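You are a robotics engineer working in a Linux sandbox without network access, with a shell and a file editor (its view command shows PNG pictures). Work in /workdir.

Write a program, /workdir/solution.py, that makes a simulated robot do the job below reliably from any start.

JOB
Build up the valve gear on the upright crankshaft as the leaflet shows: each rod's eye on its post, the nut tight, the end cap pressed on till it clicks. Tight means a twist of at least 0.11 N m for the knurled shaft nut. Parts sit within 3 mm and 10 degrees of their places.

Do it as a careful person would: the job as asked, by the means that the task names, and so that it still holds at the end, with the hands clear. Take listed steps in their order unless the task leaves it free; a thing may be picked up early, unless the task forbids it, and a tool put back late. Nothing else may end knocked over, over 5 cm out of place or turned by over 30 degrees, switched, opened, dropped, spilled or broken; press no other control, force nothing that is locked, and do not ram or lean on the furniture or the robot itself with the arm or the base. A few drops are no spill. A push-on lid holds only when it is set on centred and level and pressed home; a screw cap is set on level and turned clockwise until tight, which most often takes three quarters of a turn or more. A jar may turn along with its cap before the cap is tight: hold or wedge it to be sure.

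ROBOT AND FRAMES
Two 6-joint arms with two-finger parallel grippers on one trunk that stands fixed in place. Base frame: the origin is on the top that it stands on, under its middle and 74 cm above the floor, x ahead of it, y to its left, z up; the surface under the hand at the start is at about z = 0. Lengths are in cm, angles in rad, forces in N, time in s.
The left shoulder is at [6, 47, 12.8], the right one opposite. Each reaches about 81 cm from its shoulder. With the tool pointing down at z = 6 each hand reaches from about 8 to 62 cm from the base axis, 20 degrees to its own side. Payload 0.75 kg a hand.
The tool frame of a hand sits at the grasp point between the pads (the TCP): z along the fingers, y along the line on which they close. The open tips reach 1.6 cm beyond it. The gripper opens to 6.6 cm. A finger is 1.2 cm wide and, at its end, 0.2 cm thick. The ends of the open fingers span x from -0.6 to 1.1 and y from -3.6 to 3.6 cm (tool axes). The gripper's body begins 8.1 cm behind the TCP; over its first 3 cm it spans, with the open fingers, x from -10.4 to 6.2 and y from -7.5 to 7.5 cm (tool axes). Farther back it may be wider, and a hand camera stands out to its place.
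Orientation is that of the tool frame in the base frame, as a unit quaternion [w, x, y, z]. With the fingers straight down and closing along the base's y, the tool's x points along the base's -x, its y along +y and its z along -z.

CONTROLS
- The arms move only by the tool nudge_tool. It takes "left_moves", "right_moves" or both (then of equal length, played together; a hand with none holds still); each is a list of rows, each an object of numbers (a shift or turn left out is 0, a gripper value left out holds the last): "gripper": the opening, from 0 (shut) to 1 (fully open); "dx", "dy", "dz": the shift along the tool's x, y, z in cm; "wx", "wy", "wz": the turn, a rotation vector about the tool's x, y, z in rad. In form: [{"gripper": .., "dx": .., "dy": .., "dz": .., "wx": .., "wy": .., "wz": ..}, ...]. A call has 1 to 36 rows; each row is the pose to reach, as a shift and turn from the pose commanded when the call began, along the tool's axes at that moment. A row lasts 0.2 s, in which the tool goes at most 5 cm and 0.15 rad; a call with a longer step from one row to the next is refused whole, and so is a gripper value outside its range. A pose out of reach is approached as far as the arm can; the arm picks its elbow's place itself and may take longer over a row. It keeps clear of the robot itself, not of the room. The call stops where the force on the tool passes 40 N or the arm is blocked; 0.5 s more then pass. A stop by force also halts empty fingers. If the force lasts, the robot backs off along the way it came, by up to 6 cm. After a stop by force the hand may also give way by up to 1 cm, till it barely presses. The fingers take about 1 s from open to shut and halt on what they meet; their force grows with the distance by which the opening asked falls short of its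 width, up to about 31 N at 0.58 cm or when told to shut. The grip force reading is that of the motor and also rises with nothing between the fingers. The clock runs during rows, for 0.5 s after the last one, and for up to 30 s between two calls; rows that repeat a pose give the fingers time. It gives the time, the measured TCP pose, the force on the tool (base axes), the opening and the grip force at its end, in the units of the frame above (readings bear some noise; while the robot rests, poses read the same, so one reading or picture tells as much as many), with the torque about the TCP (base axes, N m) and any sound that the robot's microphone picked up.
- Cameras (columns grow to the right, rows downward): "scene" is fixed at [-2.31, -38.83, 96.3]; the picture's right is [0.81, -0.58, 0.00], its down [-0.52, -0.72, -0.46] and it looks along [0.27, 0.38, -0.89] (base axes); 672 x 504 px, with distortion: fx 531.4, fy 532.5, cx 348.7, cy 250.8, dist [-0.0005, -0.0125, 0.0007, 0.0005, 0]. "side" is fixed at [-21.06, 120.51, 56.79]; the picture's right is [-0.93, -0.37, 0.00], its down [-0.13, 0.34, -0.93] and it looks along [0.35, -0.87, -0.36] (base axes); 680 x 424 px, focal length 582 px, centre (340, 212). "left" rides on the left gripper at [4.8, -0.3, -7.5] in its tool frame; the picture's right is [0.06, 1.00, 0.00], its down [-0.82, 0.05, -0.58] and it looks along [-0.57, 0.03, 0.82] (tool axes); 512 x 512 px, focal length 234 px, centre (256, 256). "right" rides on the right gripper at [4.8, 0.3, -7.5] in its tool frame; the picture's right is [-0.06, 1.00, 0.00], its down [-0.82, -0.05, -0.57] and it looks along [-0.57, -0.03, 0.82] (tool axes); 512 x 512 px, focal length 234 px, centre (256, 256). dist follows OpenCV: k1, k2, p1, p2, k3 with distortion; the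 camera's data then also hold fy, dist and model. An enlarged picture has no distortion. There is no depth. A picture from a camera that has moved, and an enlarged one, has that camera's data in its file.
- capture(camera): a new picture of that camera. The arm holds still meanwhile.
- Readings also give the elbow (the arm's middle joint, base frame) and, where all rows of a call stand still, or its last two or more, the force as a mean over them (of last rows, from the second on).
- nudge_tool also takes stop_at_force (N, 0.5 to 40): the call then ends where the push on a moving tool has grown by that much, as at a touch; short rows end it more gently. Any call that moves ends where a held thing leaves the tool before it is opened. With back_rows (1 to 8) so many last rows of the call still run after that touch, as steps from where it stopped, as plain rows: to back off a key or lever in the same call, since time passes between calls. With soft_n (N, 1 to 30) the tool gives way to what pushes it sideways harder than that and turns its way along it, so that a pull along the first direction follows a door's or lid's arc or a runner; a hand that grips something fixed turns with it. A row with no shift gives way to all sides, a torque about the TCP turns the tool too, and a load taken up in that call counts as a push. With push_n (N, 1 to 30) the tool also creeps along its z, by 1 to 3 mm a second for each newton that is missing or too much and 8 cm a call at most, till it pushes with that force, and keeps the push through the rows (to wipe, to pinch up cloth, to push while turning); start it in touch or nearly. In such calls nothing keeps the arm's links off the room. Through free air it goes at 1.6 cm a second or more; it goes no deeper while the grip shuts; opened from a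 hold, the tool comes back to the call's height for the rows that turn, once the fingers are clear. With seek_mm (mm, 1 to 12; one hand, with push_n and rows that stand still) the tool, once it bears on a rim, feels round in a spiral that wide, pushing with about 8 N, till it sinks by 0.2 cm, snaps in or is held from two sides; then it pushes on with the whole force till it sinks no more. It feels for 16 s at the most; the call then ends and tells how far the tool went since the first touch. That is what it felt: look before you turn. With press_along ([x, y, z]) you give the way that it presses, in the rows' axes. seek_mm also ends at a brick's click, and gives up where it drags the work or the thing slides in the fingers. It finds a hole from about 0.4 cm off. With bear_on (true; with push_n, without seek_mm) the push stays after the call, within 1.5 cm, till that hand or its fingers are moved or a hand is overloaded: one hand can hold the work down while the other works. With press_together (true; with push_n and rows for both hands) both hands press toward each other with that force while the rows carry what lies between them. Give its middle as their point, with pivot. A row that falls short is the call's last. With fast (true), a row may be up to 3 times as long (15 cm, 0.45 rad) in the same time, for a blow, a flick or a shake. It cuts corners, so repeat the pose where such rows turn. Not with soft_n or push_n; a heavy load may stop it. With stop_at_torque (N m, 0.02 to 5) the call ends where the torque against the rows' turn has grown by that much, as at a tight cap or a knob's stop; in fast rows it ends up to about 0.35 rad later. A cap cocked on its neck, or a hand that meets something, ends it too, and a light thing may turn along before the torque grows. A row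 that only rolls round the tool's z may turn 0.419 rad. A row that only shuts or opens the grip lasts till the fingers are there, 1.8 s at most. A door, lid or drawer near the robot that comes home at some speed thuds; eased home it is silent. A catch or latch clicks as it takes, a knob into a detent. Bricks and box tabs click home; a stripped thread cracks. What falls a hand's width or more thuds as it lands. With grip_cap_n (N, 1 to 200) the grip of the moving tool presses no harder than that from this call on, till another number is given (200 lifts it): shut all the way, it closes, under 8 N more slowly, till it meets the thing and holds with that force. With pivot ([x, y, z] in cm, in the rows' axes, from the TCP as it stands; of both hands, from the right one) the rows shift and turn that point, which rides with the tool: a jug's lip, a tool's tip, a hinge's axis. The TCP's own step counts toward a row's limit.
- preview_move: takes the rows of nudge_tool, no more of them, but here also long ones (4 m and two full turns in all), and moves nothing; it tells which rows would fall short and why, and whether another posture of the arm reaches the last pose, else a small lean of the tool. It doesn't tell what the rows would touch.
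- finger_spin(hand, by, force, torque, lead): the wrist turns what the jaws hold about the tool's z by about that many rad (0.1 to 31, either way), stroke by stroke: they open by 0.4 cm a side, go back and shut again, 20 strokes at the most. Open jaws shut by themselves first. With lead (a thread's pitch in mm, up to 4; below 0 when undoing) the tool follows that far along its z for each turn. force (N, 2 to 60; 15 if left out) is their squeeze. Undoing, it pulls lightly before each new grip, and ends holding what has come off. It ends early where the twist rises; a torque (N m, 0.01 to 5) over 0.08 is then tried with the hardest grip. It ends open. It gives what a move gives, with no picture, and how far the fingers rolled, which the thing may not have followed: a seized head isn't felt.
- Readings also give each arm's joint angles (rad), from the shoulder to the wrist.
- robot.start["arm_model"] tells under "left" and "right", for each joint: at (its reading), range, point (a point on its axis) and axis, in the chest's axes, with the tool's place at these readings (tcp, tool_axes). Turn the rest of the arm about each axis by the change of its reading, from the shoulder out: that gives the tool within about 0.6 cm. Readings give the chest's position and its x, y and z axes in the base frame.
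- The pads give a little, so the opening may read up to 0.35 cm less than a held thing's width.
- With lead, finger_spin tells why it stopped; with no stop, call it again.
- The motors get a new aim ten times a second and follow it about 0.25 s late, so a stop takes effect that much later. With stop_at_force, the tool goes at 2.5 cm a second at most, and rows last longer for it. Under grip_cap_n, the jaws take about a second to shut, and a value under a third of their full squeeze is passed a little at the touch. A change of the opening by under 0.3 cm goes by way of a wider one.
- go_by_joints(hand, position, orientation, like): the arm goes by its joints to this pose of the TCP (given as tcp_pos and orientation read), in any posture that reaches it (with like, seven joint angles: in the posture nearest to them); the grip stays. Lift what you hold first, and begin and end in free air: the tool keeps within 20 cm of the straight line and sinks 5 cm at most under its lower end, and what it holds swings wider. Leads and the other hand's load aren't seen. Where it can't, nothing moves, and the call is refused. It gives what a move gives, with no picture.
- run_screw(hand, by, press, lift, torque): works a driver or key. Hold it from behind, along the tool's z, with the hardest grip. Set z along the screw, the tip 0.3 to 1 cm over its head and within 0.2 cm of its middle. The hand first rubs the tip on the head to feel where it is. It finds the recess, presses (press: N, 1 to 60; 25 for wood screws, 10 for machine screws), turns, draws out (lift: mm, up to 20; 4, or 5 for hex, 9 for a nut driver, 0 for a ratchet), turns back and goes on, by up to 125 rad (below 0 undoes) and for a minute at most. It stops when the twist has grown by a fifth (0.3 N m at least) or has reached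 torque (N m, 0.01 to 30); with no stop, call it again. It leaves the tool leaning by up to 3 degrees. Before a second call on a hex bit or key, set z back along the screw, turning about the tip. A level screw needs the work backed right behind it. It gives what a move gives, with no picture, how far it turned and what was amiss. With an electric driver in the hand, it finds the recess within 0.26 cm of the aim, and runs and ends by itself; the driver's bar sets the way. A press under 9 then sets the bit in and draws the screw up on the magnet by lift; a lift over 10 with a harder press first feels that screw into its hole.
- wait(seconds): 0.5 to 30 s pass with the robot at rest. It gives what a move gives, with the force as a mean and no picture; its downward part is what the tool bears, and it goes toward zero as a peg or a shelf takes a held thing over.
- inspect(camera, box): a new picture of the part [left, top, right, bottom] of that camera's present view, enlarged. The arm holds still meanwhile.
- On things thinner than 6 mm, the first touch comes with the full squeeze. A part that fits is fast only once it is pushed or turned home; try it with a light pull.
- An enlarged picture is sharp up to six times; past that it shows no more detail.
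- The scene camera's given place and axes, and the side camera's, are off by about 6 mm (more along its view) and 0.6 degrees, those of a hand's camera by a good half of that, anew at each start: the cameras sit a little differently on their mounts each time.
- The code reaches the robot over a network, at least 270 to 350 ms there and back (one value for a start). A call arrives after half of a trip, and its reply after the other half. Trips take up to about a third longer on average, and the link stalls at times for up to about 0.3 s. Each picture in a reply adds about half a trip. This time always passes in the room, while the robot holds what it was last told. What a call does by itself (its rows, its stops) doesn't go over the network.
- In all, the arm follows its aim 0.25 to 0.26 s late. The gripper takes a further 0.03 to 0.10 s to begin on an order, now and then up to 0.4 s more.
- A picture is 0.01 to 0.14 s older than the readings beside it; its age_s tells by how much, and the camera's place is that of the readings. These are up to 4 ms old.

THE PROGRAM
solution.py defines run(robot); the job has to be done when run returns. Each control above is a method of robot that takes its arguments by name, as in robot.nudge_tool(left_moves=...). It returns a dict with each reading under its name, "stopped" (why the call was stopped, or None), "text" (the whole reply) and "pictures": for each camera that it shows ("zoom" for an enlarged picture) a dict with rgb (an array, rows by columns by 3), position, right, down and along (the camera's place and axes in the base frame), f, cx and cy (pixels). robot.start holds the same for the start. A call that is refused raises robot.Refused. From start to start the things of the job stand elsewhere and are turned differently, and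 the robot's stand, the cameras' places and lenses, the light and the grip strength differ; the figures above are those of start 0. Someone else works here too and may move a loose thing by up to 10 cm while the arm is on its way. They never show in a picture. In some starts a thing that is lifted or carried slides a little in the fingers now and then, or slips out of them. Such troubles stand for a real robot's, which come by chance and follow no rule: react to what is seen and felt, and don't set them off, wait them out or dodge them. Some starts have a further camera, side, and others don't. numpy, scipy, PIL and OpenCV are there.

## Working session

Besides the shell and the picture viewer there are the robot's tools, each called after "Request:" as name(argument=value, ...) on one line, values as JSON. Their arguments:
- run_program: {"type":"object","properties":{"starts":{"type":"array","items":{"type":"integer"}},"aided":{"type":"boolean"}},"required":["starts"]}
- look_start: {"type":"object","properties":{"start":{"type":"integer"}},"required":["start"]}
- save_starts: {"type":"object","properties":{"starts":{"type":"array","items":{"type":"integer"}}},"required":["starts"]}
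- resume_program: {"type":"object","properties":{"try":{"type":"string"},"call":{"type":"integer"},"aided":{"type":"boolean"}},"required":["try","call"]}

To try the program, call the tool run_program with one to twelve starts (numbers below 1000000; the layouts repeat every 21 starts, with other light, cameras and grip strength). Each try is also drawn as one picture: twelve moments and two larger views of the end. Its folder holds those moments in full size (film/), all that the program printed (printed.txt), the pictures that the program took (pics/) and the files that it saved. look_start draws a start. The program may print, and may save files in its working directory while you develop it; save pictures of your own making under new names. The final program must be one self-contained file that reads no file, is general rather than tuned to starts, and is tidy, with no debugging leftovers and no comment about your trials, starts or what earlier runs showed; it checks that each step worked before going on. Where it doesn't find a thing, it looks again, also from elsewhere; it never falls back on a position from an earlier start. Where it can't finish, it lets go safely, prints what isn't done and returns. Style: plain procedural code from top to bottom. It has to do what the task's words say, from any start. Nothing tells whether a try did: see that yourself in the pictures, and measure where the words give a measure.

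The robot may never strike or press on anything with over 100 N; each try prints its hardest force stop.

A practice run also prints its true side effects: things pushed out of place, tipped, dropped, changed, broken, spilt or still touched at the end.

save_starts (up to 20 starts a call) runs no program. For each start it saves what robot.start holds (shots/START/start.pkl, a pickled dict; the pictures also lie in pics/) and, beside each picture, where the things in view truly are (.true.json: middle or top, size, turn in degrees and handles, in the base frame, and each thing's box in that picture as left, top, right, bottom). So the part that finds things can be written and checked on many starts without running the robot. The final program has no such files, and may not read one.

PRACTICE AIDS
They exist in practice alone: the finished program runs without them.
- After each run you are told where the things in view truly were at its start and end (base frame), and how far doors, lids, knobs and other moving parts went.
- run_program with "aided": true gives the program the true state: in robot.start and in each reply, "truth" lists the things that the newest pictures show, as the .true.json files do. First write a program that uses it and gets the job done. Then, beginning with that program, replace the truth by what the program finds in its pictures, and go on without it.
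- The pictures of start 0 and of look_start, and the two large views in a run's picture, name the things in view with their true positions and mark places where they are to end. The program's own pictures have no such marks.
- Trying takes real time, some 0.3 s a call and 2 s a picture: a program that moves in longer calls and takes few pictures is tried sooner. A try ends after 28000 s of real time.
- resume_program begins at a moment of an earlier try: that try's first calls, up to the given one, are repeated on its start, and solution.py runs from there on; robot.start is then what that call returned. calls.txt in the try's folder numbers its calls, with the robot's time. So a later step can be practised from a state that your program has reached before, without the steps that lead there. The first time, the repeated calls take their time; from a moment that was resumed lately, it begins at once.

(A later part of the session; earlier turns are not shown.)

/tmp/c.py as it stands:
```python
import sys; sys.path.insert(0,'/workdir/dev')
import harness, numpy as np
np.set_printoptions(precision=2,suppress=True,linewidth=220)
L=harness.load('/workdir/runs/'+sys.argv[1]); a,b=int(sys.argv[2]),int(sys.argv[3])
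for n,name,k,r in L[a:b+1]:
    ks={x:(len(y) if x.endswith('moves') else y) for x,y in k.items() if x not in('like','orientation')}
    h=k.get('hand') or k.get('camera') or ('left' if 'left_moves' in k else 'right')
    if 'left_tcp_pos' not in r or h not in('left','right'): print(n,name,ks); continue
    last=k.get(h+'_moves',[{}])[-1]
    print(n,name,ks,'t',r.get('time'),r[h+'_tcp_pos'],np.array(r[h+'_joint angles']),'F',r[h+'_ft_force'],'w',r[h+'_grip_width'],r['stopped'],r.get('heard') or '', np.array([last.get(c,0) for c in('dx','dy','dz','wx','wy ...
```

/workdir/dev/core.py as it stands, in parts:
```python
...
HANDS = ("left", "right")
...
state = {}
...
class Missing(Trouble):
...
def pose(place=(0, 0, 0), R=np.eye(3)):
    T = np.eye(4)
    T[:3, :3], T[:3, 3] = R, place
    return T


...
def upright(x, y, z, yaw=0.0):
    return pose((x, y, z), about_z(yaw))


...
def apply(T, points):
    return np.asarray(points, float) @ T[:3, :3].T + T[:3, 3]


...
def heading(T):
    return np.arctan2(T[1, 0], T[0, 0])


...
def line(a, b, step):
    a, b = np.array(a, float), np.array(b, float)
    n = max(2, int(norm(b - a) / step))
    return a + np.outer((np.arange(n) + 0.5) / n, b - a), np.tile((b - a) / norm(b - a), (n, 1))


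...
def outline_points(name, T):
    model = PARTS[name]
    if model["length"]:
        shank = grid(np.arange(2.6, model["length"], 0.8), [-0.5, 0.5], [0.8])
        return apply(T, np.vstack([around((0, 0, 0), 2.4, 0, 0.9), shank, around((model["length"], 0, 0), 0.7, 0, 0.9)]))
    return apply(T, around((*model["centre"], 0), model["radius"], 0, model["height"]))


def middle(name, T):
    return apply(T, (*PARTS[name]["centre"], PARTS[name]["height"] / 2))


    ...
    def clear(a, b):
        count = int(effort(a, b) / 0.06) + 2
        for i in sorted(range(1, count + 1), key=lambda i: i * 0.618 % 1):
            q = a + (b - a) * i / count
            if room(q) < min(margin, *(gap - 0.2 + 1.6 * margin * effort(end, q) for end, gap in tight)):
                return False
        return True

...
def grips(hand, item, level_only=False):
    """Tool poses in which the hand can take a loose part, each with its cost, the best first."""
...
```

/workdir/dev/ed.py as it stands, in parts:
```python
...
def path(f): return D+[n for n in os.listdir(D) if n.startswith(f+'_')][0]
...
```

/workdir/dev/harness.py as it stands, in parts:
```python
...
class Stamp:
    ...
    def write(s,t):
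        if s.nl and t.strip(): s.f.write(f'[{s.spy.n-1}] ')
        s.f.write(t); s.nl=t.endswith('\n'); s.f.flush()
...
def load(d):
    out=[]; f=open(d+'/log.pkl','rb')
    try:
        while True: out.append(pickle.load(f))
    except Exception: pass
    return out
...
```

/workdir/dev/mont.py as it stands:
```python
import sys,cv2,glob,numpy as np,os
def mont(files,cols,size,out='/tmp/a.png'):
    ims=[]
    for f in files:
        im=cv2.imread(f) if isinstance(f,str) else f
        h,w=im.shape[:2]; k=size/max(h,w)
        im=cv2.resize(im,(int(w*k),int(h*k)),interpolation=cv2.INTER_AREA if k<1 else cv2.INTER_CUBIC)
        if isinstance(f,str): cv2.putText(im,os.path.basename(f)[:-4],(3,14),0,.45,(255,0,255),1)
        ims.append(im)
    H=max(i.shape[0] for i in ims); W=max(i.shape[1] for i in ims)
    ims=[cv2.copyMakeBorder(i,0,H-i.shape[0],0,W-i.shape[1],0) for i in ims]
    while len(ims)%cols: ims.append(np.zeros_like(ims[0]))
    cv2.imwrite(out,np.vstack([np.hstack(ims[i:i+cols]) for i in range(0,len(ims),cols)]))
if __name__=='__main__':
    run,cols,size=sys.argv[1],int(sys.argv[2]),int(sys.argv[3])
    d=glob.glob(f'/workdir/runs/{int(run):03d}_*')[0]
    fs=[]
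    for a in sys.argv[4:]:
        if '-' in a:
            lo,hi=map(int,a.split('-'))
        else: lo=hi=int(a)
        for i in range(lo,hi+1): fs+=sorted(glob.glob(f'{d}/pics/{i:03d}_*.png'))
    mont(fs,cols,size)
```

```bash
cd /workdir; python3 /tmp/c.py 024_start221 824 842 | cut -c1-260; cat /tmp/t.py; python3 /tmp/t.py 024_start221 832 | cut -c1-600; echo; python3 /tmp/c.py 024_start222 850 876 | cut -c1-230; sed -n '/^\[860\]/,/^\[876\]/p' runs/024_start222/out.txt | cut -c1-200; ls runs/024_start222/notes | tail -52 | tr '\n' ' '
```

```text
824 capture {'camera': 'scene'}
825 nudge_tool {'left_moves': 5} t 1531.7 [15.77, -0.27, 3.41] [ 1.46  0.65  0.    1.28 -0.22  1.37 -0.83] F [1.1, -1.5, 2.9] w 4.0 None  
826 nudge_tool {'left_moves': 4} t 1533.3 [15.77, -0.2, 2.49] [ 1.46  0.66  0.    1.29 -0.22  1.35 -0.83] F [0.2, 0.5, 3.4] w 4.0 None  
827 nudge_tool {'left_moves': 4} t 1535.0 [15.76, -0.2, 1.79] [ 1.46  0.67  0.    1.3  -0.22  1.33 -0.83] F [-0.5, -0.9, 3.4] w 4.0 None  
828 nudge_tool {'left_moves': 2} t 1536.2 [15.78, -0.23, 1.92] [ 1.46  0.67  0.    1.3  -0.22  1.33 -0.83] F [-0.9, 8.6, 0.3] w 2.89 None  
829 nudge_tool {'left_moves': 6} t 1538.2 [15.7, 0.04, 6.29] [ 1.46  0.61  0.    1.24 -0.22  1.45 -0.85] F [-1.0, -2.1, -5.3] w 2.89 None  
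830 nudge_tool {'left_moves': 12} t 1544.2 [11.14, 15.88, 29.37] [ 1.42 -0.01  0.    1.38 -0.03  1.95 -0.02] F [1.2, -8.1, 3.0] w 2.89 None  
831 nudge_tool {'left_moves': 18} t 1548.7 [9.1, 29.19, 7.79] [ 2.15 -0.22  0.    2.59 -0.69  1.31  2.48] F [-3.8, -3.2, -0.6] w 2.89 None  
832 nudge_tool {'left_moves': 5} t 1550.3 [9.02, 29.16, 5.14] [ 2.15 -0.11  0.    2.62 -0.72  1.21  2.57] F [-0.7, 0.0, 2.4] w 2.89 None  
833 go_by_joints {'hand': 'left', 'position': [8.783693071491928, 28.817882147747248, 5.4192551521729495]} t 1551.3 [9.0, 29.16, 5.1] [ 2.15 -0.11  0.    2.62 -0.72  1.21  2.57] F [0.2, -1.4, -5.0] w 2.89 None  
834 nudge_tool {'left_moves': 6} t 1553.3 [8.98, 29.14, 5.12] [ 2.15 -0.11  0.    2.62 -0.72  1.21  2.57] F [-0.5, -1.3, -5.3] w 2.89 None  
835 nudge_tool {'left_moves': 6} t 1555.4 [8.86, 29.14, 9.5] [ 2.16 -0.27  0.    2.56 -0.68  1.37  2.44] F [0.5, 0.6, -5.5] w 2.89 None  
836 nudge_tool {'left_moves': 3} t 1558.2 [9.01, 29.26, 7.59] [ 2.16 -0.2   0.    2.58 -0.69  1.31  2.49] F [-2.5, -1.7, 1.3] w 2.89 None  
837 nudge_tool {'left_moves': 5} t 1559.9 [8.96, 29.21, 5.17] [ 2.16 -0.11  0.    2.62 -0.72  1.22  2.57] F [-1.6, -0.6, 3.5] w 2.89 None  
838 go_by_joints {'hand': 'left', 'position': [8.758326501493546, 28.87559148307902, 5.384436041881306]} t 1560.9 [8.97, 29.21, 5.16] [ 2.16 -0.11  0.    2.62 -0.72  1.22  2.57] F [3.2, 3.1, 0.5] w 2.89 None  
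839 nudge_tool {'left_moves': 6} t 1563.0 [8.95, 29.18, 5.17] [ 2.16 -0.11  0.    2.62 -0.72  1.22  2.57] F [0.4, 1.7, 0.5] w 2.89 None  
840 nudge_tool {'left_moves': 5} t 1564.8 [9.0, 28.98, 9.23] [ 2.15 -0.25  0.    2.56 -0.69  1.36  2.44] F [0.5, -0.4, -6.0] w 2.89 None  
841 nudge_tool {'left_moves': 3} t 1567.8 [9.2, 29.07, 7.7] [ 2.15 -0.2   0.    2.58 -0.7   1.31  2.48] F [-2.0, -1.2, 1.9] w 2.89 None  
842 nudge_tool {'left_moves': 5} t 1569.5 [9.27, 29.24, 5.15] [ 2.15 -0.11  0.    2.62 -0.72  1.22  2.57] F [-0.5, -1.0, 3.0] w 2.89 None  
import sys; sys.path.insert(0,'/workdir/dev')
import harness, numpy as np
L=harness.load('/workdir/runs/'+sys.argv[1])
for a in sys.argv[2:]:
    n,name,k,r=L[int(a)]; print(n,name,r.get('text')[:900]); print({k:v for k,v in r.items() if k in('stopped','note','notes')}); print(list(r.keys()))
832 nudge_tool time: 1550.3
left_tcp_pos: [9.02, 29.16, 5.14]
left_orientation: [0.386, 0.022, 0.922, -0.012]
left_ft_force: [-0.7, 0.0, 2.4]
left_torque: [0.11, -0.11, 0.1]
left_grip_width: 2.89
left_grasp_force: 29.7
left_joint angles: [2.15, -0.113, 0.0, 2.616, -0.719, 1.21, 2.566]
left_elbow: [4.58, 44.89, 43.29]
left hand out of reach, approached as far as the arm can: row 4 (row 4: the arm would meet the robot's body; short by 1.3 cm and 0.0 rad)
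right_tcp_pos: [41.38, -36.86, 25.31]
right_orientation: [0.029, -0.032, 0.999, -0.001]
right_ft_force: [-1.1, -0.6, -0.8]
right_torque: [-0.05, -0.01, 0.02]
right_grip_width: 6.59
right_grasp_force: 0.1
right_joint angles: [0.288, -0.005, 0.0, 1.494, -0.016, 1.597, 0.222]
right_elbow: [11.6, -45.4, 42.8]
left joints allow a turn about the tool's z of: [2.443, 0.0]
chest position: [0.01, 0.01, 12.8]
chest axes: [[1.0, 0.0, 0.0], [0.0, 1.0, 0.0], [0.0, 0.
{'stopped': None}
['stopped', 'text', 'time', 'left_tcp_pos', 'left_orientation', 'left_ft_force', 'left_torque', 'left_grip_width', 'left_grasp_force', 'left_joint angles', 'left_elbow', 'left hand out of reach, approached as far as the arm can', 'right_tcp_pos', 'right_orientation', 'right_ft_force', 'right_torque', 'right_grip_width', 'right_grasp_force', 'right_joint angles', 'right_elbow', "left joints allow a turn about the tool's z of", 'chest position', 'chest axes', 'truth', 'pictures']

850 capture {'camera': 'scene'}
851 nudge_tool {'left_moves': 5} t 1825.0 [43.19, 0.13, 3.8] [ 0.85  0.86  0.    0.86  0.16  1.24 -0.54] F [3.1, -2.2, 1.9] w 6.58 None  
852 nudge_tool {'left_moves': 3} t 1826.4 [42.9, -0.08, 3.81] [ 0.85  0.86  0.    0.86  0.17  1.25 -0.54] F [3.1, -4.1, -0.6] w 6.58 None  
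853 nudge_tool {'left_moves': 4} t 1828.0 [43.0, -0.08, 2.91] [ 0.85  0.87  0.    0.87  0.16  1.23 -0.55] F [0.8, 0.3, 1.5] w 6.58 None  
854 nudge_tool {'left_moves': 4} t 1829.6 [42.9, -0.16, 1.98] [ 0.85  0.88  0.    0.89  0.17  1.2  -0.55] F [0.1, 0.5, 2.5] w 6.58 None  
855 nudge_tool {'left_moves': 4} t 1831.3 [43.0, 0.01, 1.96] [ 0.85  0.88  0.    0.89  0.16  1.2  -0.55] F [0.1, -0.8, -2.1] w 6.58 None  
856 nudge_tool {'left_moves': 3} t 1832.8 [43.05, -0.02, 2.01] [ 0.85  0.88  0.    0.89  0.16  1.2  -0.55] F [6.5, -7.7, -2.6] w 6.58 None  
857 nudge_tool {'left_moves': 2} t 1834.5 [42.99, 0.03, 2.04] [ 0.85  0.88  0.    0.89  0.16  1.2  -0.55] F [-5.7, 5.7, 0.0] w 5.64 None  
858 nudge_tool {'left_moves': 6} t 1836.5 [42.92, 0.19, 6.07] [ 0.85  0.86  0.    0.79  0.15  1.35 -0.52] F [1.3, -1.1, -7.3] w 5.64 None  
859 inspect {'camera': 'left', 'box': [173.0541387900294, 102.06096889832918, 362.7397251710085, 291.74655527930827]}
860 nudge_tool {'left_moves': 14} t 1840.5 [24.99, -3.83, 15.64] [1.19 0.48 0.   1.15 0.07 1.25 0.52] F [-2.9, 10.6, -2.7] w 0.0 stopped in row 11 (left hand): the held thing left the tool; the commanded pose is now the measured o
861 go_by_joints {'hand': 'left', 'position': [24.970235687275725, -3.974124731706092, 17.234305146927493]} t 1841.5 [24.94, -3.85, 15.67] [1.19 0.48 0.   1.15 0.07 1.25 0.52] F [1.5, -2.4, 0.2] w 0.0 None  
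862 nudge_tool {'left_moves': 6} t 1843.5 [24.95, -3.86, 15.7] [1.19 0.48 0.   1.15 0.07 1.25 0.52] F [2.1, -1.5, -0.3] w 0.0 None  
863 capture {'camera': 'scene'}
864 nudge_tool {'left_moves': 2, 'grip_cap_n': 200} t 1845.2 [25.01, -3.86, 15.72] [1.19 0.48 0.   1.15 0.06 1.25 0.52] F [1.8, -1.8, -0.4] w 5.88 None  
865 go_by_joints {'hand': 'left', 'position': [40.96162744861306, 18.7387536593659, 32.24967010454051]} t 1846.9 [41.36, 18.42, 31.08] [0.67 0.07 0.   1.28 0.02 1.37 0.51] F [6.8, -6.3, 3.5] w 6.55 None  
866 go_by_joints {'hand': 'left', 'position': [38.82551446736004, 37.24399899741402, 26.43840532633747]} t 1848.4 [39.21, 37.1, 25.63] [ 0.28 -0.02  0.    1.51  0.02  1.68  0.35] F [9.2, -2.3, 3.0] w 6.55 None  
867 nudge_tool {'right_moves': 2} t 1849.7 [39.55, -37.25, 25.41] [ 0.31 -0.04  0.    1.53 -0.05  1.64  0.29] F [1.7, 0.7, -1.6] w 6.55 None  
868 nudge_tool {'right_moves': 16} t 1853.7 [25.22, -4.14, 25.2] [ 1.17  0.44  0.    0.87 -0.06  1.84 -0.01] F [-4.4, -11.0, -7.4] w 6.55 None  
869 inspect {'camera': 'right', 'box': [115.86474705019367, 0.0, 393.037376382704, 277.1726293325103]}
870 nudge_tool {'right_moves': 16} t 1868.9 [39.8, -37.33, 24.89] [ 0.31 -0.02  0.    1.53 -0.06  1.64  0.29] F [8.5, 2.5, 3.7] w 6.55 None  
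871 nudge_tool {'left_moves': 24} t 1874.7 [31.23, 4.09, 28.77] [ 1.03  0.57  0.    0.53  0.01  1.95 -1.94] F [-7.0, 12.7, -8.8] w 6.55 None  
872 nudge_tool {'left_moves': 9} t 1877.3 [32.94, -1.54, 9.18] [ 1.06  0.84  0.    0.7   0.02  1.64 -2.02] F [-5.4, 9.3, -1.2] w 6.55 None  
873 inspect {'camera': 'left', 'box': [164.75342790982015, 56.29935658285913, 362.2069598096592, 253.75288848269824]}
874 nudge_tool {'left_moves': 6} t 1882.3 [32.16, 0.62, 18.56] [ 1.05  0.73  0.    0.59  0.02  1.83 -2.03] F [-0.3, -0.8, -5.3] w 6.55 None  
875 nudge_tool {'left_moves': 14} t 1885.9 [31.86, 6.13, 24.74] [ 1.    0.08  0.    1.5   0.03  1.04 -0.56] F [5.8, -8.8, 2.8] w 6.55 None  
876 go_by_joints {'hand': 'left', 'position': [31.704174557607256, 8.340739432829292, 25.618211727874737]} t 1887.5 [31.58, 8.41, 24.85] [0.98 0.25 0.   1.19 0.02 1.53 0.06] F [-5.3, 7.9, -5.0] w 6.55 None  
[860] TROUBLE the left arm was stopped: stopped in row 11 (left hand): the held thing left the tool; the commanded pose is now the measured one
[863] LOST flywheel [24.801 -4.79  13.754] 0.0 [([33.0, -2.3, 3.1], 92.0, 95)]
[869] hunch flywheel [34.101 -1.99 ] 0.73 0.58 1.49
[869] hunch flywheel [27.601  0.61 ] 0.38 0.23 1.39
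[869] hunch flywheel [28.601 -5.79 ] -0.01 -0.16 0.98
[869] hunch flywheel [38.201 -5.89 ] 0.08 -0.07 1.01
[869] hunch flywheel [27.501 -5.79 ] 0.14 -0.01 0.96
[869] hunch flywheel [27.201 -4.29 ] 0.08 -0.07 0.70
[873] posture flywheel 0.24 1.56
[873] GONE flywheel [33.488 -2.188  3.046] 0.28842878
[877] hunch flywheel [33.201 -2.29 ] 0.17 -0.13 1.57
[877] hunch flywheel [46.201 -7.99 ] 0.03 -0.12 0.43
[877] hunch flywheel [23.101 -7.89 ] -0.04 -0.19 0.37
[877] hunch flywheel [23.201 -6.59 ] -0.01 -0.16 0.97
[877] hunch flywheel [24.701 -6.69 ] 0.25 0.10 1.39
[877] hunch flywheel [44.601 -6.89 ] 0.20 0.05 1.22
[879] hunch flywheel [26.901 -5.09 ] 0.22 0.07 1.31
[879] hunch flywheel [ 3.701 -0.29 ] -0.11 -0.26 0.80
[879] hunch flywheel [26.501 -3.59 ] 0.16 0.01 1.00
[879] hunch flywheel [ 1.701 -0.79 ] 0.16 0.01 1.19
[879] hunch flywheel [27.001 -0.89 ] 0.10 -0.05 1.17
[879] hunch flywheel [25.101  3.11 ] 0.34 0.19 1.25
[882] hunch flywheel [27.301 -5.79 ] 0.28 0.13 1.38
[882] hunch flywheel [27.301 -4.19 ] 0.07 -0.08 0.63
[882] hunch flywheel [27.401 -0.99 ] 0.39 0.24 1.19
[882] hunch flywheel [ 24.601 -23.09 ] -0.02 -0.17 0.31
[882] hunch flywheel [ 24.601 -24.89 ] 0.05 -0.10 1.42
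[882] hunch flywheel [ 24.701 -12.59 ] -0.03 -0.18 0.31
[884] hunch flywheel [ 36.801 -28.09 ] 0.01 -0.14 1.20
[884] hunch flywheel [27.801  0.61 ] 0.09 -0.06 0.93
[884] hunch flywheel [27.301 -4.39 ] 0.07 -0.08 1.56
[884] hunch flywheel [36.301  2.11 ] 0.38 0.23 1.38
[884] hunch flywheel [28.901 -5.99 ] -0.02 -0.17 0.35
[884] hunch flywheel [47.801 -9.69 ] -0.10 -0.25 0.86
[886] hunch flywheel [ 14.7 -39.8] 0.06 -0.09 0.80
[886] hunch flywheel [ 13. -38.] 0.02 -0.13 1.48
[886] hunch flywheel [ 24.4 -24.2] 0.05 -0.10 1.29
[886] hunch flywheel [ 28.1 -27.1] 0.38 0.23 1.35
[886] hunch flywheel [ 10.7 -42. ] 0.07 -0.08 1.19
[886] hunch flywheel [  4.1 -34.5] 0.04 -0.11 1.29
[888] hunch flywheel [ 24.  -25.2] 0.09 -0.06 0.80
[888] hunch flywheel [ 25.5 -25.2] 0.34 0.19 0.94
[888] hunch flywheel [ 46.3 -19. ] -0.00 -0.15 1.35
[888] hunch flywheel [ 48.  -18.7] 0.00 -0.15 1.38
[888] hunch flywheel [ 44.5 -29.6] -0.00 -0.15 0.35
[888] hunch flywheel [ 44.5 -28.1] 0.24 0.09 1.57
[890] hunch flywheel [ 43.7 -28.1] 0.19 0.04 1.46
[890] hunch flywheel [ 39.4 -29.6] -0.04 -0.19 0.23
[890] hunch flywheel [ 42.1 -29.6] -0.09 -0.24 0.20
[890] hunch flywheel [ 38.  -29.6] -0.01 -0.16 0.32
[890] hunch flywheel [ 55.7 -29.4] -0.07 -0.22 0.85
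[890] hunch flywheel [ 63.8 -29.3] 0.20 0.05 1.35
[892] hunch flywheel [ 45.9 -23.5] -0.01 -0.16 0.37
[892] hunch flywheel [ 47.4 -23.5] -0.05 -0.20 0.26
[892] hunch flywheel [43.4 -4.8] 0.08 -0.07 1.13
[892] hunch flywheel [ 46.  -15.3] -0.02 -0.17 0.34
[892] hunch flywheel [ 47.5 -15. ] -0.08 -0.23 0.75
[892] hunch flywheel [46.  -9.2] 0.15 0.00 1.35
[894] hunch flywheel [28.1  0. ] 0.12 -0.03 1.16
[894] hunch flywheel [29.6  0. ] 0.35 0.20 1.16
[894] hunch flywheel [29.  -5.8] -0.04 -0.19 0.25
[894] hunch flywheel [40.7 -5.8] -0.02 -0.17 0.24
[894] hunch flywheel [ 28.1 -31.5] -0.00 -0.15 0.00
[894] hunch flywheel [27.5 -4.2] 0.09 -0.06 1.54
[896] hunch flywheel [27.  -3.9] 0.01 -0.14 0.46
[896] hunch flywheel [ 4.1 -3.7] 0.04 -0.11 0.34
[896] hunch flywheel [23.4 -8. ] 0.26 0.11 1.46
[896] hunch flywheel [ 23.3 -19.3] 0.00 -0.15 0.44
[896] hunch flywheel [27.1 -5.7] 0.22 0.07 1.00
[896] hunch flywheel [ 1.4 -2.4] 0.07 -0.08 1.00
[899] hunch flywheel [24.3 -7.4] 0.32 0.17 1.19
[899] hunch flywheel [25.2  3. ] 0.30 0.15 1.17
[899] hunch flywheel [25.3 15.6] 0.00 -0.15 0.34
[899] hunch flywheel [22.9 -7.4] 0.32 0.17 1.19
[899] hunch flywheel [ 3.7 -1.9] 0.06 -0.09 0.68
[899] hunch flywheel [23.7 15.5] -0.00 -0.15 1.18
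[902] hunch flywheel [25.4 -8.5] 0.24 0.09 1.27
[902] hunch flywheel [29.9  2.8] 0.31 0.16 1.56
[902] hunch flywheel [31.2  3.5] 0.13 -0.02 1.56
[902] hunch flywheel [33.7 -2.4] 0.53 0.23 1.56
[902] hunch flywheel [38.3 -6.2] 0.14 -0.01 1.26
[902] hunch flywheel [17.   0.4] 0.00 -0.15 0.82
[905] hunch flywheel [46.2 -7.4] 0.03 -0.12 0.54
[905] hunch flywheel [42.  -4.3] 0.30 0.15 1.21
[905] hunch flywheel [48.5  9.9] 0.37 0.22 1.22
[905] hunch flywheel [48.5  0.3] 0.00 -0.15 0.85
[905] hunch flywheel [42.8 -2.6] 0.28 0.13 1.20
[905] hunch flywheel [48.5  2.4] 0.16 0.01 1.22
[907] hunch flywheel [53.5 35. ] 0.14 -0.01 1.51
[907] hunch flywheel [61.5 36.3] 0.03 -0.12 0.79
[907] hunch flywheel [42.7 23. ] -0.05 -0.20 0.36
[907] hunch flywheel [41.8 24.3] -0.00 -0.15 0.75
[907] hunch flywheel [46. 27.] 0.28 0.13 1.32
[907] hunch flywheel [47.9  9.7] -0.02 -0.17 0.14
[909] hunch flywheel [25.1 28.9] -0.08 -0.23 0.05
[909] hunch flywheel [25.3 15.8] 0.31 0.16 1.37
[909] hunch flywheel [32.1 12.1] -0.04 -0.19 0.13
[909] hunch flywheel [25.  26.8] 0.25 0.10 1.31
[909] hunch flywheel [47.7 26.4] -0.01 -0.16 1.51
[909] hunch flywheel [30.5 12.4] -0.04 -0.19 1.22
[911] hunch flywheel [25.2 16. ] 0.26 0.11 1.17
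[911] hunch flywheel [24.6 26.6] 0.26 0.11 1.20
[911] hunch flywheel [23.6 16.1] 0.41 0.26 1.18
[911] hunch flywheel [24.7 33.6] -0.01 -0.16 0.42
[911] hunch flywheel [-1.  14.1] 0.00 -0.15 0.00
[911] hunch flywheel [30.6 15.1] 0.06 -0.09 1.57
[913] hunch flywheel [27.8 45.9] 0.08 -0.07 0.39
[913] hunch flywheel [27.6 47.3] 0.01 -0.14 0.48
[913] hunch flywheel [28.9 52.8] 0.01 -0.14 1.11
[913] hunch flywheel [14.  37.9] 0.00 -0.15 0.18
[913] hunch flywheel [ 8.1 35.5] 0.01 -0.14 0.99
[913] hunch flywheel [15.4 39.2] -0.00 -0.15 0.56
[915] hunch flywheel [35.7 24.2] -0.07 -0.22 1.24
[915] hunch flywheel [35.4 22.9] -0.00 -0.15 1.24
[915] hunch flywheel [47.4 42. ] -0.03 -0.18 0.39
[915] hunch flywheel [47.4 30. ] 0.04 -0.11 0.95
[915] hunch flywheel [47.4 43.4] -0.01 -0.16 0.34
[915] hunch flywheel [45.6 31.1] -0.01 -0.16 0.27
[917] hunch flywheel [61.7 45.9] 0.10 -0.05 1.56
[917] hunch flywheel [48.1 41.6] -0.06 -0.21 1.21
[917] hunch flywheel [52.5 40.7] 0.11 -0.04 1.48
[917] hunch flywheel [47.9 32. ] -0.02 -0.17 0.91
[917] hunch flywheel [59.8 36.8] 0.06 -0.09 0.06
[917] hunch flywheel [43.6 47.8] -0.05 -0.20 1.49
[921] hunch flywheel [  4.9 -36.5] 0.02 -0.13 0.35
[921] hunch flywheel [ 11.8 -38.4] 0.01 -0.14 0.39
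[921] hunch flywheel [ 13.3 -40. ] 0.01 -0.14 0.41
[921] hunch flywheel [  5. -35.] 0.02 -0.13 0.12
[921] hunch flywheel [ 24.5 -16.1] 0.00 -0.15 0.86
[921] hunch flywheel [  7. -35.] 0.01 -0.14 0.10
[923] hunch flywheel [ 40.2 -28.9] -0.07 -0.22 0.58
[923] hunch flywheel [ 37.6 -27.5] -0.00 -0.15 0.14
[923] hunch flywheel [ 40.2 -27.5] 0.09 -0.06 0.49
[923] hunch flywheel [ 31.1 -27.2] -0.02 -0.17 0.17
[923] hunch flywheel [ 32.7 -27.1] -0.00 -0.15 0.22
[923] hunch flywheel [ 27.6 -27.2] 0.25 0.10 1.35
[925] hunch flywheel [ 47.6 -14.5] -0.04 -0.19 1.33
[925] hunch flywheel [ 47.5 -23.3] -0.08 -0.23 0.06
[925] hunch flywheel [ 47.5 -25.4] -0.07 -0.22 0.75
[925] hunch flywheel [ 47.5 -21.7] -0.08 -0.23 0.46
[925] hunch flywheel [ 42.2 -29.1] -0.05 -0.20 0.44
[925] hunch flywheel [ 43.7 -29.1] 0.26 0.11 1.29
[927] hunch flywheel [40.3 -5.8] -0.01 -0.16 0.27
[927] hunch flywheel [36.1  2. ] 0.24 0.09 1.57
[927] hunch flywheel [40.  -4.3] -0.03 -0.18 0.43
[927] hunch flywheel [38.2 -5.7] 0.01 -0.14 0.29
[927] hunch flywheel [41.9 -4.3] -0.01 -0.16 0.42
[927] hunch flywheel [37.9  1.6] 0.04 -0.11 0.73
[929] hunch flywheel [33.9 -1.7] 0.65 0.35 1.49
[929] hunch flywheel [24.7 -8. ] 0.25 0.10 1.54
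[929] hunch flywheel [ 24.6 -22.3] -0.03 -0.18 0.80
[929] hunch flywheel [ 24.6 -15.9] -0.05 -0.20 0.78
[929] hunch flywheel [ 24.6 -18.3] -0.05 -0.20 0.42
[929] hunch flywheel [27.2 -1.1] 0.23 0.08 1.46
[931] posture flywheel 0.36 1.53
[931] GONE flywheel [33.512 -2.074  3.189] 0.17423806
[934] hunch flywheel [3.9 2.4] -0.13 -0.28 1.54
[934] hunch flywheel [24.9  2.9] 0.08 -0.07 0.33
[934] hunch flywheel [3.9 0.9] 0.02 -0.13 0.75
[934] hunch flywheel [-7.   2.9] -0.00 -0.15 0.00
[934] hunch flywheel [ 24.4 -21.2] 0.00 -0.15 0.93
[934] hunch flywheel [23.3  3.3] 0.27 0.12 1.16
[937] hunch flywheel [-1.1  3. ] -0.00 -0.15 1.28
[937] hunch flywheel [ 1.5 -2.9] 0.08 -0.07 0.45
[937] hunch flywheel [-1.4  1.7] -0.03 -0.18 1.23
[937] hunch flywheel [ 6.7 16.3] -0.01 -0.16 0.87
[937] hunch flywheel [ 3.  -0.8] 0.03 -0.12 0.46
[937] hunch flywheel [ 8.  16.9] -0.02 -0.17 0.31
[939] hunch flywheel [38.4 -4.7] 0.08 -0.07 1.39
[939] hunch flywheel [38.4 -2.9] 0.29 0.14 0.95
[939] hunch flywheel [27.4 -4.2] 0.20 0.05 1.24
[939] hunch flywheel [30.7 14.7] 0.05 -0.10 1.48
[939] hunch flywheel [27.1 -2.8] 0.11 -0.04 1.11
[939] hunch flywheel [38.1  4.5] 0.44 0.29 1.24
[942] posture flywheel 0.06 0.12
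[942] look flywheel 0.09 [ 2.226 -1.816 -3.178 -0.036 -1.235  0.049]
[942] GONE flywheel [37.519  4.697  3.467] 0.14478451
[944] hunch flywheel [37.9  4.8] -0.08 -0.38 0.17
[944] hunch flywheel [38.  16.3] 0.10 -0.05 1.55
[944] hunch flywheel [38.  13.2] -0.06 -0.21 0.03
[944] hunch flywheel [32.1 11.5] -0.06 -0.21 1.22
[944] hunch flywheel [31.9 14.1] 0.03 -0.12 0.86
[944] hunch flywheel [54.8 14. ] 0.02 -0.13 0.38
[946] hunch flywheel [34.  18.7] 0.06 -0.09 0.40
[946] hunch flywheel [54.6 34.2] -0.00 -0.15 0.80
[946] hunch flywheel [31.8 23.3] -0.01 -0.16 0.79
[946] hunch flywheel [53.8 12.6] 0.02 -0.13 0.74
[946] hunch flywheel [42.2 23.2] -0.05 -0.20 0.08
[946] hunch flywheel [43.6 23.2] 0.14 -0.01 1.26
[948] hunch flywheel [27.9 18.6] 0.33 0.18 1.18
[948] hunch flywheel [34.3 18.6] 0.13 -0.02 1.23
[948] hunch flywheel [40.1 23. ] 0.03 -0.12 1.21
[948] hunch flywheel [27.3 23.2] 0.17 0.02 1.29
[948] hunch flywheel [28.6 23.2] -0.01 -0.16 0.74
[948] hunch flywheel [32.  23.1] 0.00 -0.15 0.29
[950] hunch flywheel [ 7.7 36. ] 0.03 -0.12 0.80
[950] hunch flywheel [ 5.8 36.1] 0.07 -0.08 1.45
[950] hunch flywheel [ 0.9 37.7] 0.00 -0.15 0.82
[950] hunch flywheel [ 6.9 41.1] 0.06 -0.09 1.22
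[950] hunch flywheel [23.2 24.5] 0.04 -0.11 0.29
[950] hunch flywheel [ 5.9 37.4] 0.18 0.03 1.56
[950] Traceback (most recent call last):
  File "/workdir/dev/harness.py", line 28, in wrap
    try: fn(spy)
         ~~^^^^^
  File "/workdir/dev/dev_tools.py", line 52, in dispatch
    experiments.PLAN.get(start,core.run)(robot)
    ~~~~~~~~~~~~~~~~~~~~~~~~~~~~~~~~~~~~^^^^^^^
  File "/workdir/dev/experiments.py", line 36, in run
    core.run(robot)
    ~~~~~~~~^^^^^^^
  File "/workdir/dev/core.py", line 2109, in run
    do_step(index)
    ~~~~~~~^^^^^^^
  File "/workdir/dev/core.py", line 2087, in do_step
    return try_step(index)
  File "/workdir/dev/core.py", line 2067, in try_step
    hand = fetch(index)
  File "/workdir/dev/core.py", line 1742, in fetch
    item, hand, goal, direct = hover_over(index)
                               ~~~~~~~~~~^^^^^^^
  File "/workdir/dev/core.py", line 1720, in hover_over
    item = item if seen else find(name)
                             ~~~~^^^^^^
  File "/workdir/dev/core.py", line 1380, in find
    overlook(*(state["leads"] or state["rounds"]).pop(0), name)
    ~~~~~~~~^^^^^^^^^^^^^^^^^^^^^^^^^^^^^^^^^^^^^^^^^^^^^^^^^^^
  File "/workdir/dev/core.py", line 1341, in overlook
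    if not gets_to(hand, q):
           ~~~~~~~^^^^^^^^^
  File "/workdir/dev/core.py", line 842, in gets_to
    travel(hand, goal)
    ~~~~~~^^^^^^^^^^^^
  File "/workdir/dev/core.py", line 836, in travel
    swing(hand, q)
    ~~~~~^^^^^^^^^
  File "/workdir/dev/core.py", line 241, in swing
    take_readings(state["robot"].go_by_joints(hand=hand, position=T[:3, 3].tolist(), like=np.insert(aim, 2, 0).tolist(),
                  ~~~~~~~~~~~~~~~~~~~~~~~~~~~^^^^^^^^^^^^^^^^^^^^^^^^^^^^^^^^^^^^^^^^^^^^^^^^^^^^^^^^^^^^^^^^^^^^^^^^^^^
                                              orientation=np.roll(Rotation.from_matrix(T[:3, :3]).as_quat(), 1).tolist()))
                                              ^^^^^^^^^^^^^^^^^^^^^^^^^^^^^^^^^^^^^^^^^^^^^^^^^^^^^^^^^^^^^^^^^^^^^^^^^^^
  File "/workdir/dev/harness.py", line 15, in g
    if s.n>s.limit: raise SystemExit('call limit')
                    ^^^^^^^^^^^^^^^^^^^^^^^^^^^^^^
SystemExit: call limit

0778_survey.jpg 0782_look.jpg 0789_held.jpg 0800_look.jpg 0809_held.jpg 0810_stand.jpg 0812_held.jpg 0818_seat.jpg 0823_look.jpg 0823_posture.jpg 0832_held.jpg 0833_stand.jpg 0844_seat.jpg 0849_look.jpg 0849_posture.jpg 0859_held.jpg 0869_survey.jpg 0873_posture.jpg 0877_survey.jpg 0879_survey.jpg 0882_survey.jpg 0884_survey.jpg 0886_survey.jpg 0888_survey.jpg 0890_survey.jpg 0892_survey.jpg 0894_survey.jpg 0896_survey.jpg 0899_survey.jpg 0902_survey.jpg 0905_survey.jpg 0907_survey.jpg 0909_survey.jpg 0911_survey.jpg 0913_survey.jpg 0915_survey.jpg 0917_survey.jpg 0921_survey.jpg 0923_survey.jpg 0925_survey.jpg 0927_survey.jpg 0929_survey.jpg 0931_posture.jpg 0934_survey.jpg 0937_survey.jpg 0939_survey.jpg 0942_look.jpg 0942_posture.jpg 0944_survey.jpg 0946_survey.jpg 0948_survey.jpg 0950_survey.jpg 
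```

```bash
cd /workdir; cat > /tmp/n.py <<'E'
import cv2,numpy as np,sys
k=int(sys.argv[1]); ims=[cv2.imread('/workdir/runs/%s/notes/%s.jpg'%tuple(f.split(':'))) for f in sys.argv[2:]]
ims=[cv2.resize(i,(k,int(k*i.shape[0]/i.shape[1]))) for i in ims]
h=max(i.shape[0] for i in ims)
cv2.imwrite('/tmp/a.png',np.hstack([np.pad(i,((0,h-i.shape[0]),(0,0),(0,0))) for i in ims]))
E
ls runs/024_start220/notes | grep -A3 -m1 '^04[78]' | tr '\n' ' '; python3 /tmp/n.py 400 024_start222:0869_survey 024_start222:0873_posture 024_start222:0931_posture 024_start220:$(ls runs/024_start220/notes | grep survey | awk '$0>"0470"' | head -1 | sed s/.jpg//)
```

```text
0477_stand.jpg 0480_survey.jpg 0484_survey.jpg 0487_survey.jpg 
```

View /tmp/a.png

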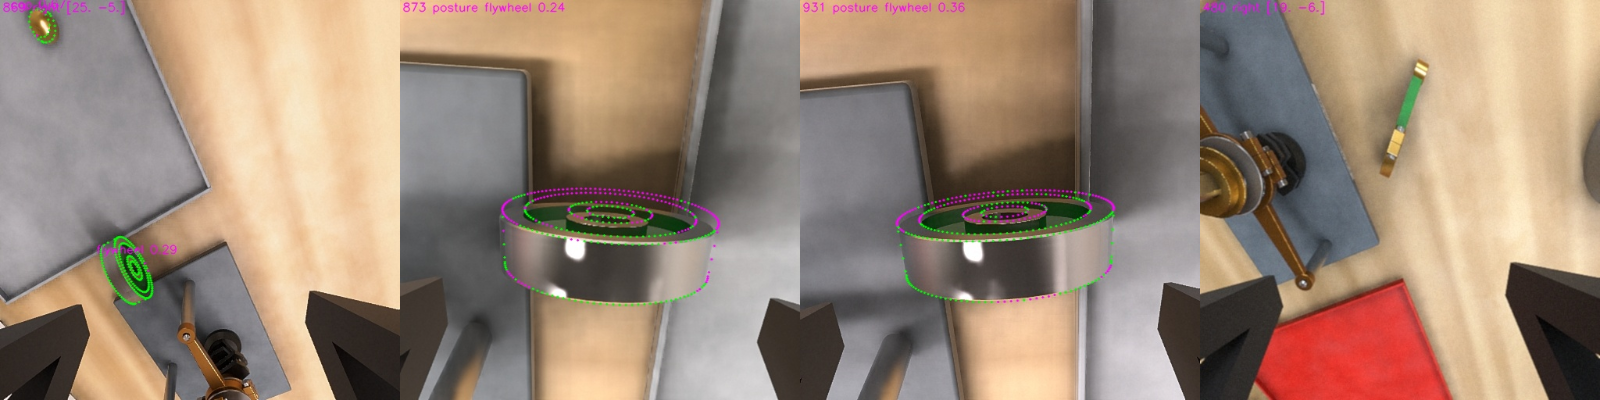

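```bash
cd /workdir; nproc; cat > /tmp/cov.py <<'E'
import sys; sys.path.insert(0,'/workdir/dev')
from dv import *
import harness, core, dev_tools
from multiprocessing import Pool
core.note=lambda *a,**k:0
def job(a):
    run,name=a
    d,_=pickle.load(open('/workdir/runs/%s/state_step4.pkl'%run,'rb')); state.clear(); state.update(d); state['loose']=[]; state['clutter']=np.zeros((0,2)); state['shunned']=[]
    rng=np.random.default_rng(0); out=[]
    while len(out)<(250 if 'rod' in name else 60):
        x,y=rng.uniform(8,66),rng.uniform(-45,45); T=upright(x,y,0.1,rng.uniform(0,6.28))@pose(-middle(name,np.eye(4))*[1,1,0])
        P=outline_points(name,T)
        s=apply(inv(state['stand']),P); l=apply(inv(state['leaflet']),P)
        if ((s[:,0]>-5)&(s[:,0]<8)&(abs(s[:,1])<9.7)).any() or ((l[:,0]>-0.5)&(abs(l[:,1])<21.5)).any() or np.hypot(x,y)>68: continue
        if min(norm(P[:,:2]-c,axis=1).min()-r for c,r in (((0,0),7),((6,47),10),((6,-47),10)))<0: continue
        it=dict(name=name,pose=T,sure=True,score=1)
        ok=any(True for h in HANDS for _ in islice(grips(h,it),1))
        out.append((x,y,heading(T),ok))
    return run,name,np.array(out),state['stand'],state['leaflet']
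runs=['024_start39','024_start35','024_start28','024_start31']
with Pool(4) as p: R=p.map(job,[(r,n) for n in sys.argv[1:] for r in runs])
import matplotlib; matplotlib.use('Agg'); import matplotlib.pyplot as plt
f,ax=plt.subplots(len(R)//4,4,figsize=(15,5*(len(R)//4)),squeeze=False)
for a,(run,name,o,S,L) in zip(ax.flat,R):
    print(run,name,o[:,3].mean())
    a.quiver(o[:,0],o[:,1],np.cos(o[:,2]),np.sin(o[:,2]),color=['g' if k else 'r' for k in o[:,3]],pivot='mid')
    a.plot(*apply(S,[(-5,-9.5,0),(8,-9.5,0),(8,9.5,0),(-5,9.5,0),(-5,-9.5,0)])[:,:2].T,'k'); a.plot(*apply(L,[(14,-21,0),(0,-21,0),(0,21,0),(14,21,0)])[:,:2].T,'b'); a.set_aspect(1)
plt.tight_layout(); plt.savefig('/tmp/a.png',dpi=90)
E
time python3 /tmp/cov.py 'bronze rod'
```

```text
2Traceback (most recent call last):
  File "/tmp/cov.py", line 22, in <module>
    import matplotlib; matplotlib.use('Agg'); import matplotlib.pyplot as plt
    ^^^^^^^^^^^^^^^^^
ModuleNotFoundError: No module named 'matplotlib'

real	0m6.770s
user	0m12.698s
sys	0m0.109s
```

View /tmp/a.png

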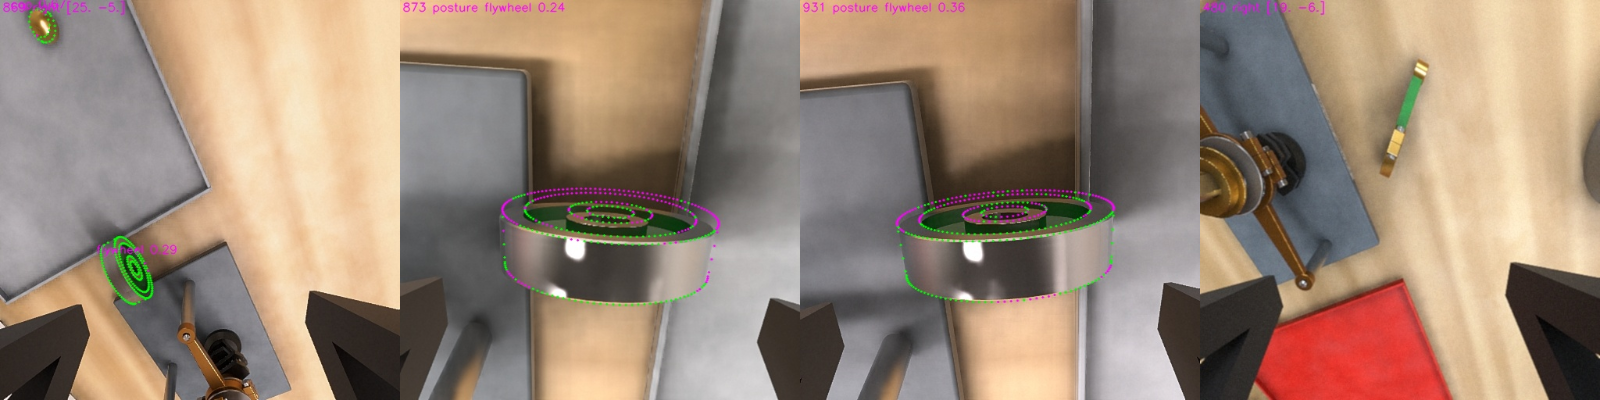

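```bash
cd /workdir; python3 - <<'E'
s=open('/tmp/cov.py').read()
s=s[:s.index('import matplotlib')]+'''
ims=[]
for run,name,o,S,L in R:
    print(run,name,o[:,3].mean())
    im=np.full((500,375,3),255,np.uint8); px=lambda p:(int(p[0]*5),int(250-p[1]*5))
    for x,y,h,k in o:
        d=np.array([np.cos(h),np.sin(h)])*(2 if 'rod' in name else .2); c=(0,160,0) if k else (0,0,255)
        cv2.line(im,px((x,y)-d),px((x,y)+d),c,1); cv2.circle(im,px((x,y)-d),3,c,1)
    for T,P in ((S,[(-5,-9.5,0),(8,-9.5,0),(8,9.5,0),(-5,9.5,0),(-5,-9.5,0)]),(L,[(14,-21,0),(0,-21,0),(0,21,0),(14,21,0)])):
        cv2.polylines(im,[np.array([px(p) for p in apply(T,P)])],False,(0,0,0),1)
    ims.append(im)
cv2.imwrite('/tmp/a.png',np.vstack([np.hstack(ims[i:i+4]) for i in range(0,len(ims),4)]))
'''
open('/tmp/cov.py','w').write(s.replace('Pool(4)','Pool(2)').replace("else 60","else 150"))
E
time python3 /tmp/cov.py 'bronze rod' collar
```

```text
024_start39 bronze rod 0.996
024_start35 bronze rod 1.0
024_start28 bronze rod 0.996
024_start31 bronze rod 0.992
024_start39 collar 1.0
024_start35 collar 1.0
024_start28 collar 1.0
024_start31 collar 0.98
real	1m9.938s
user	2m15.986s
sys	0m0.094s
```

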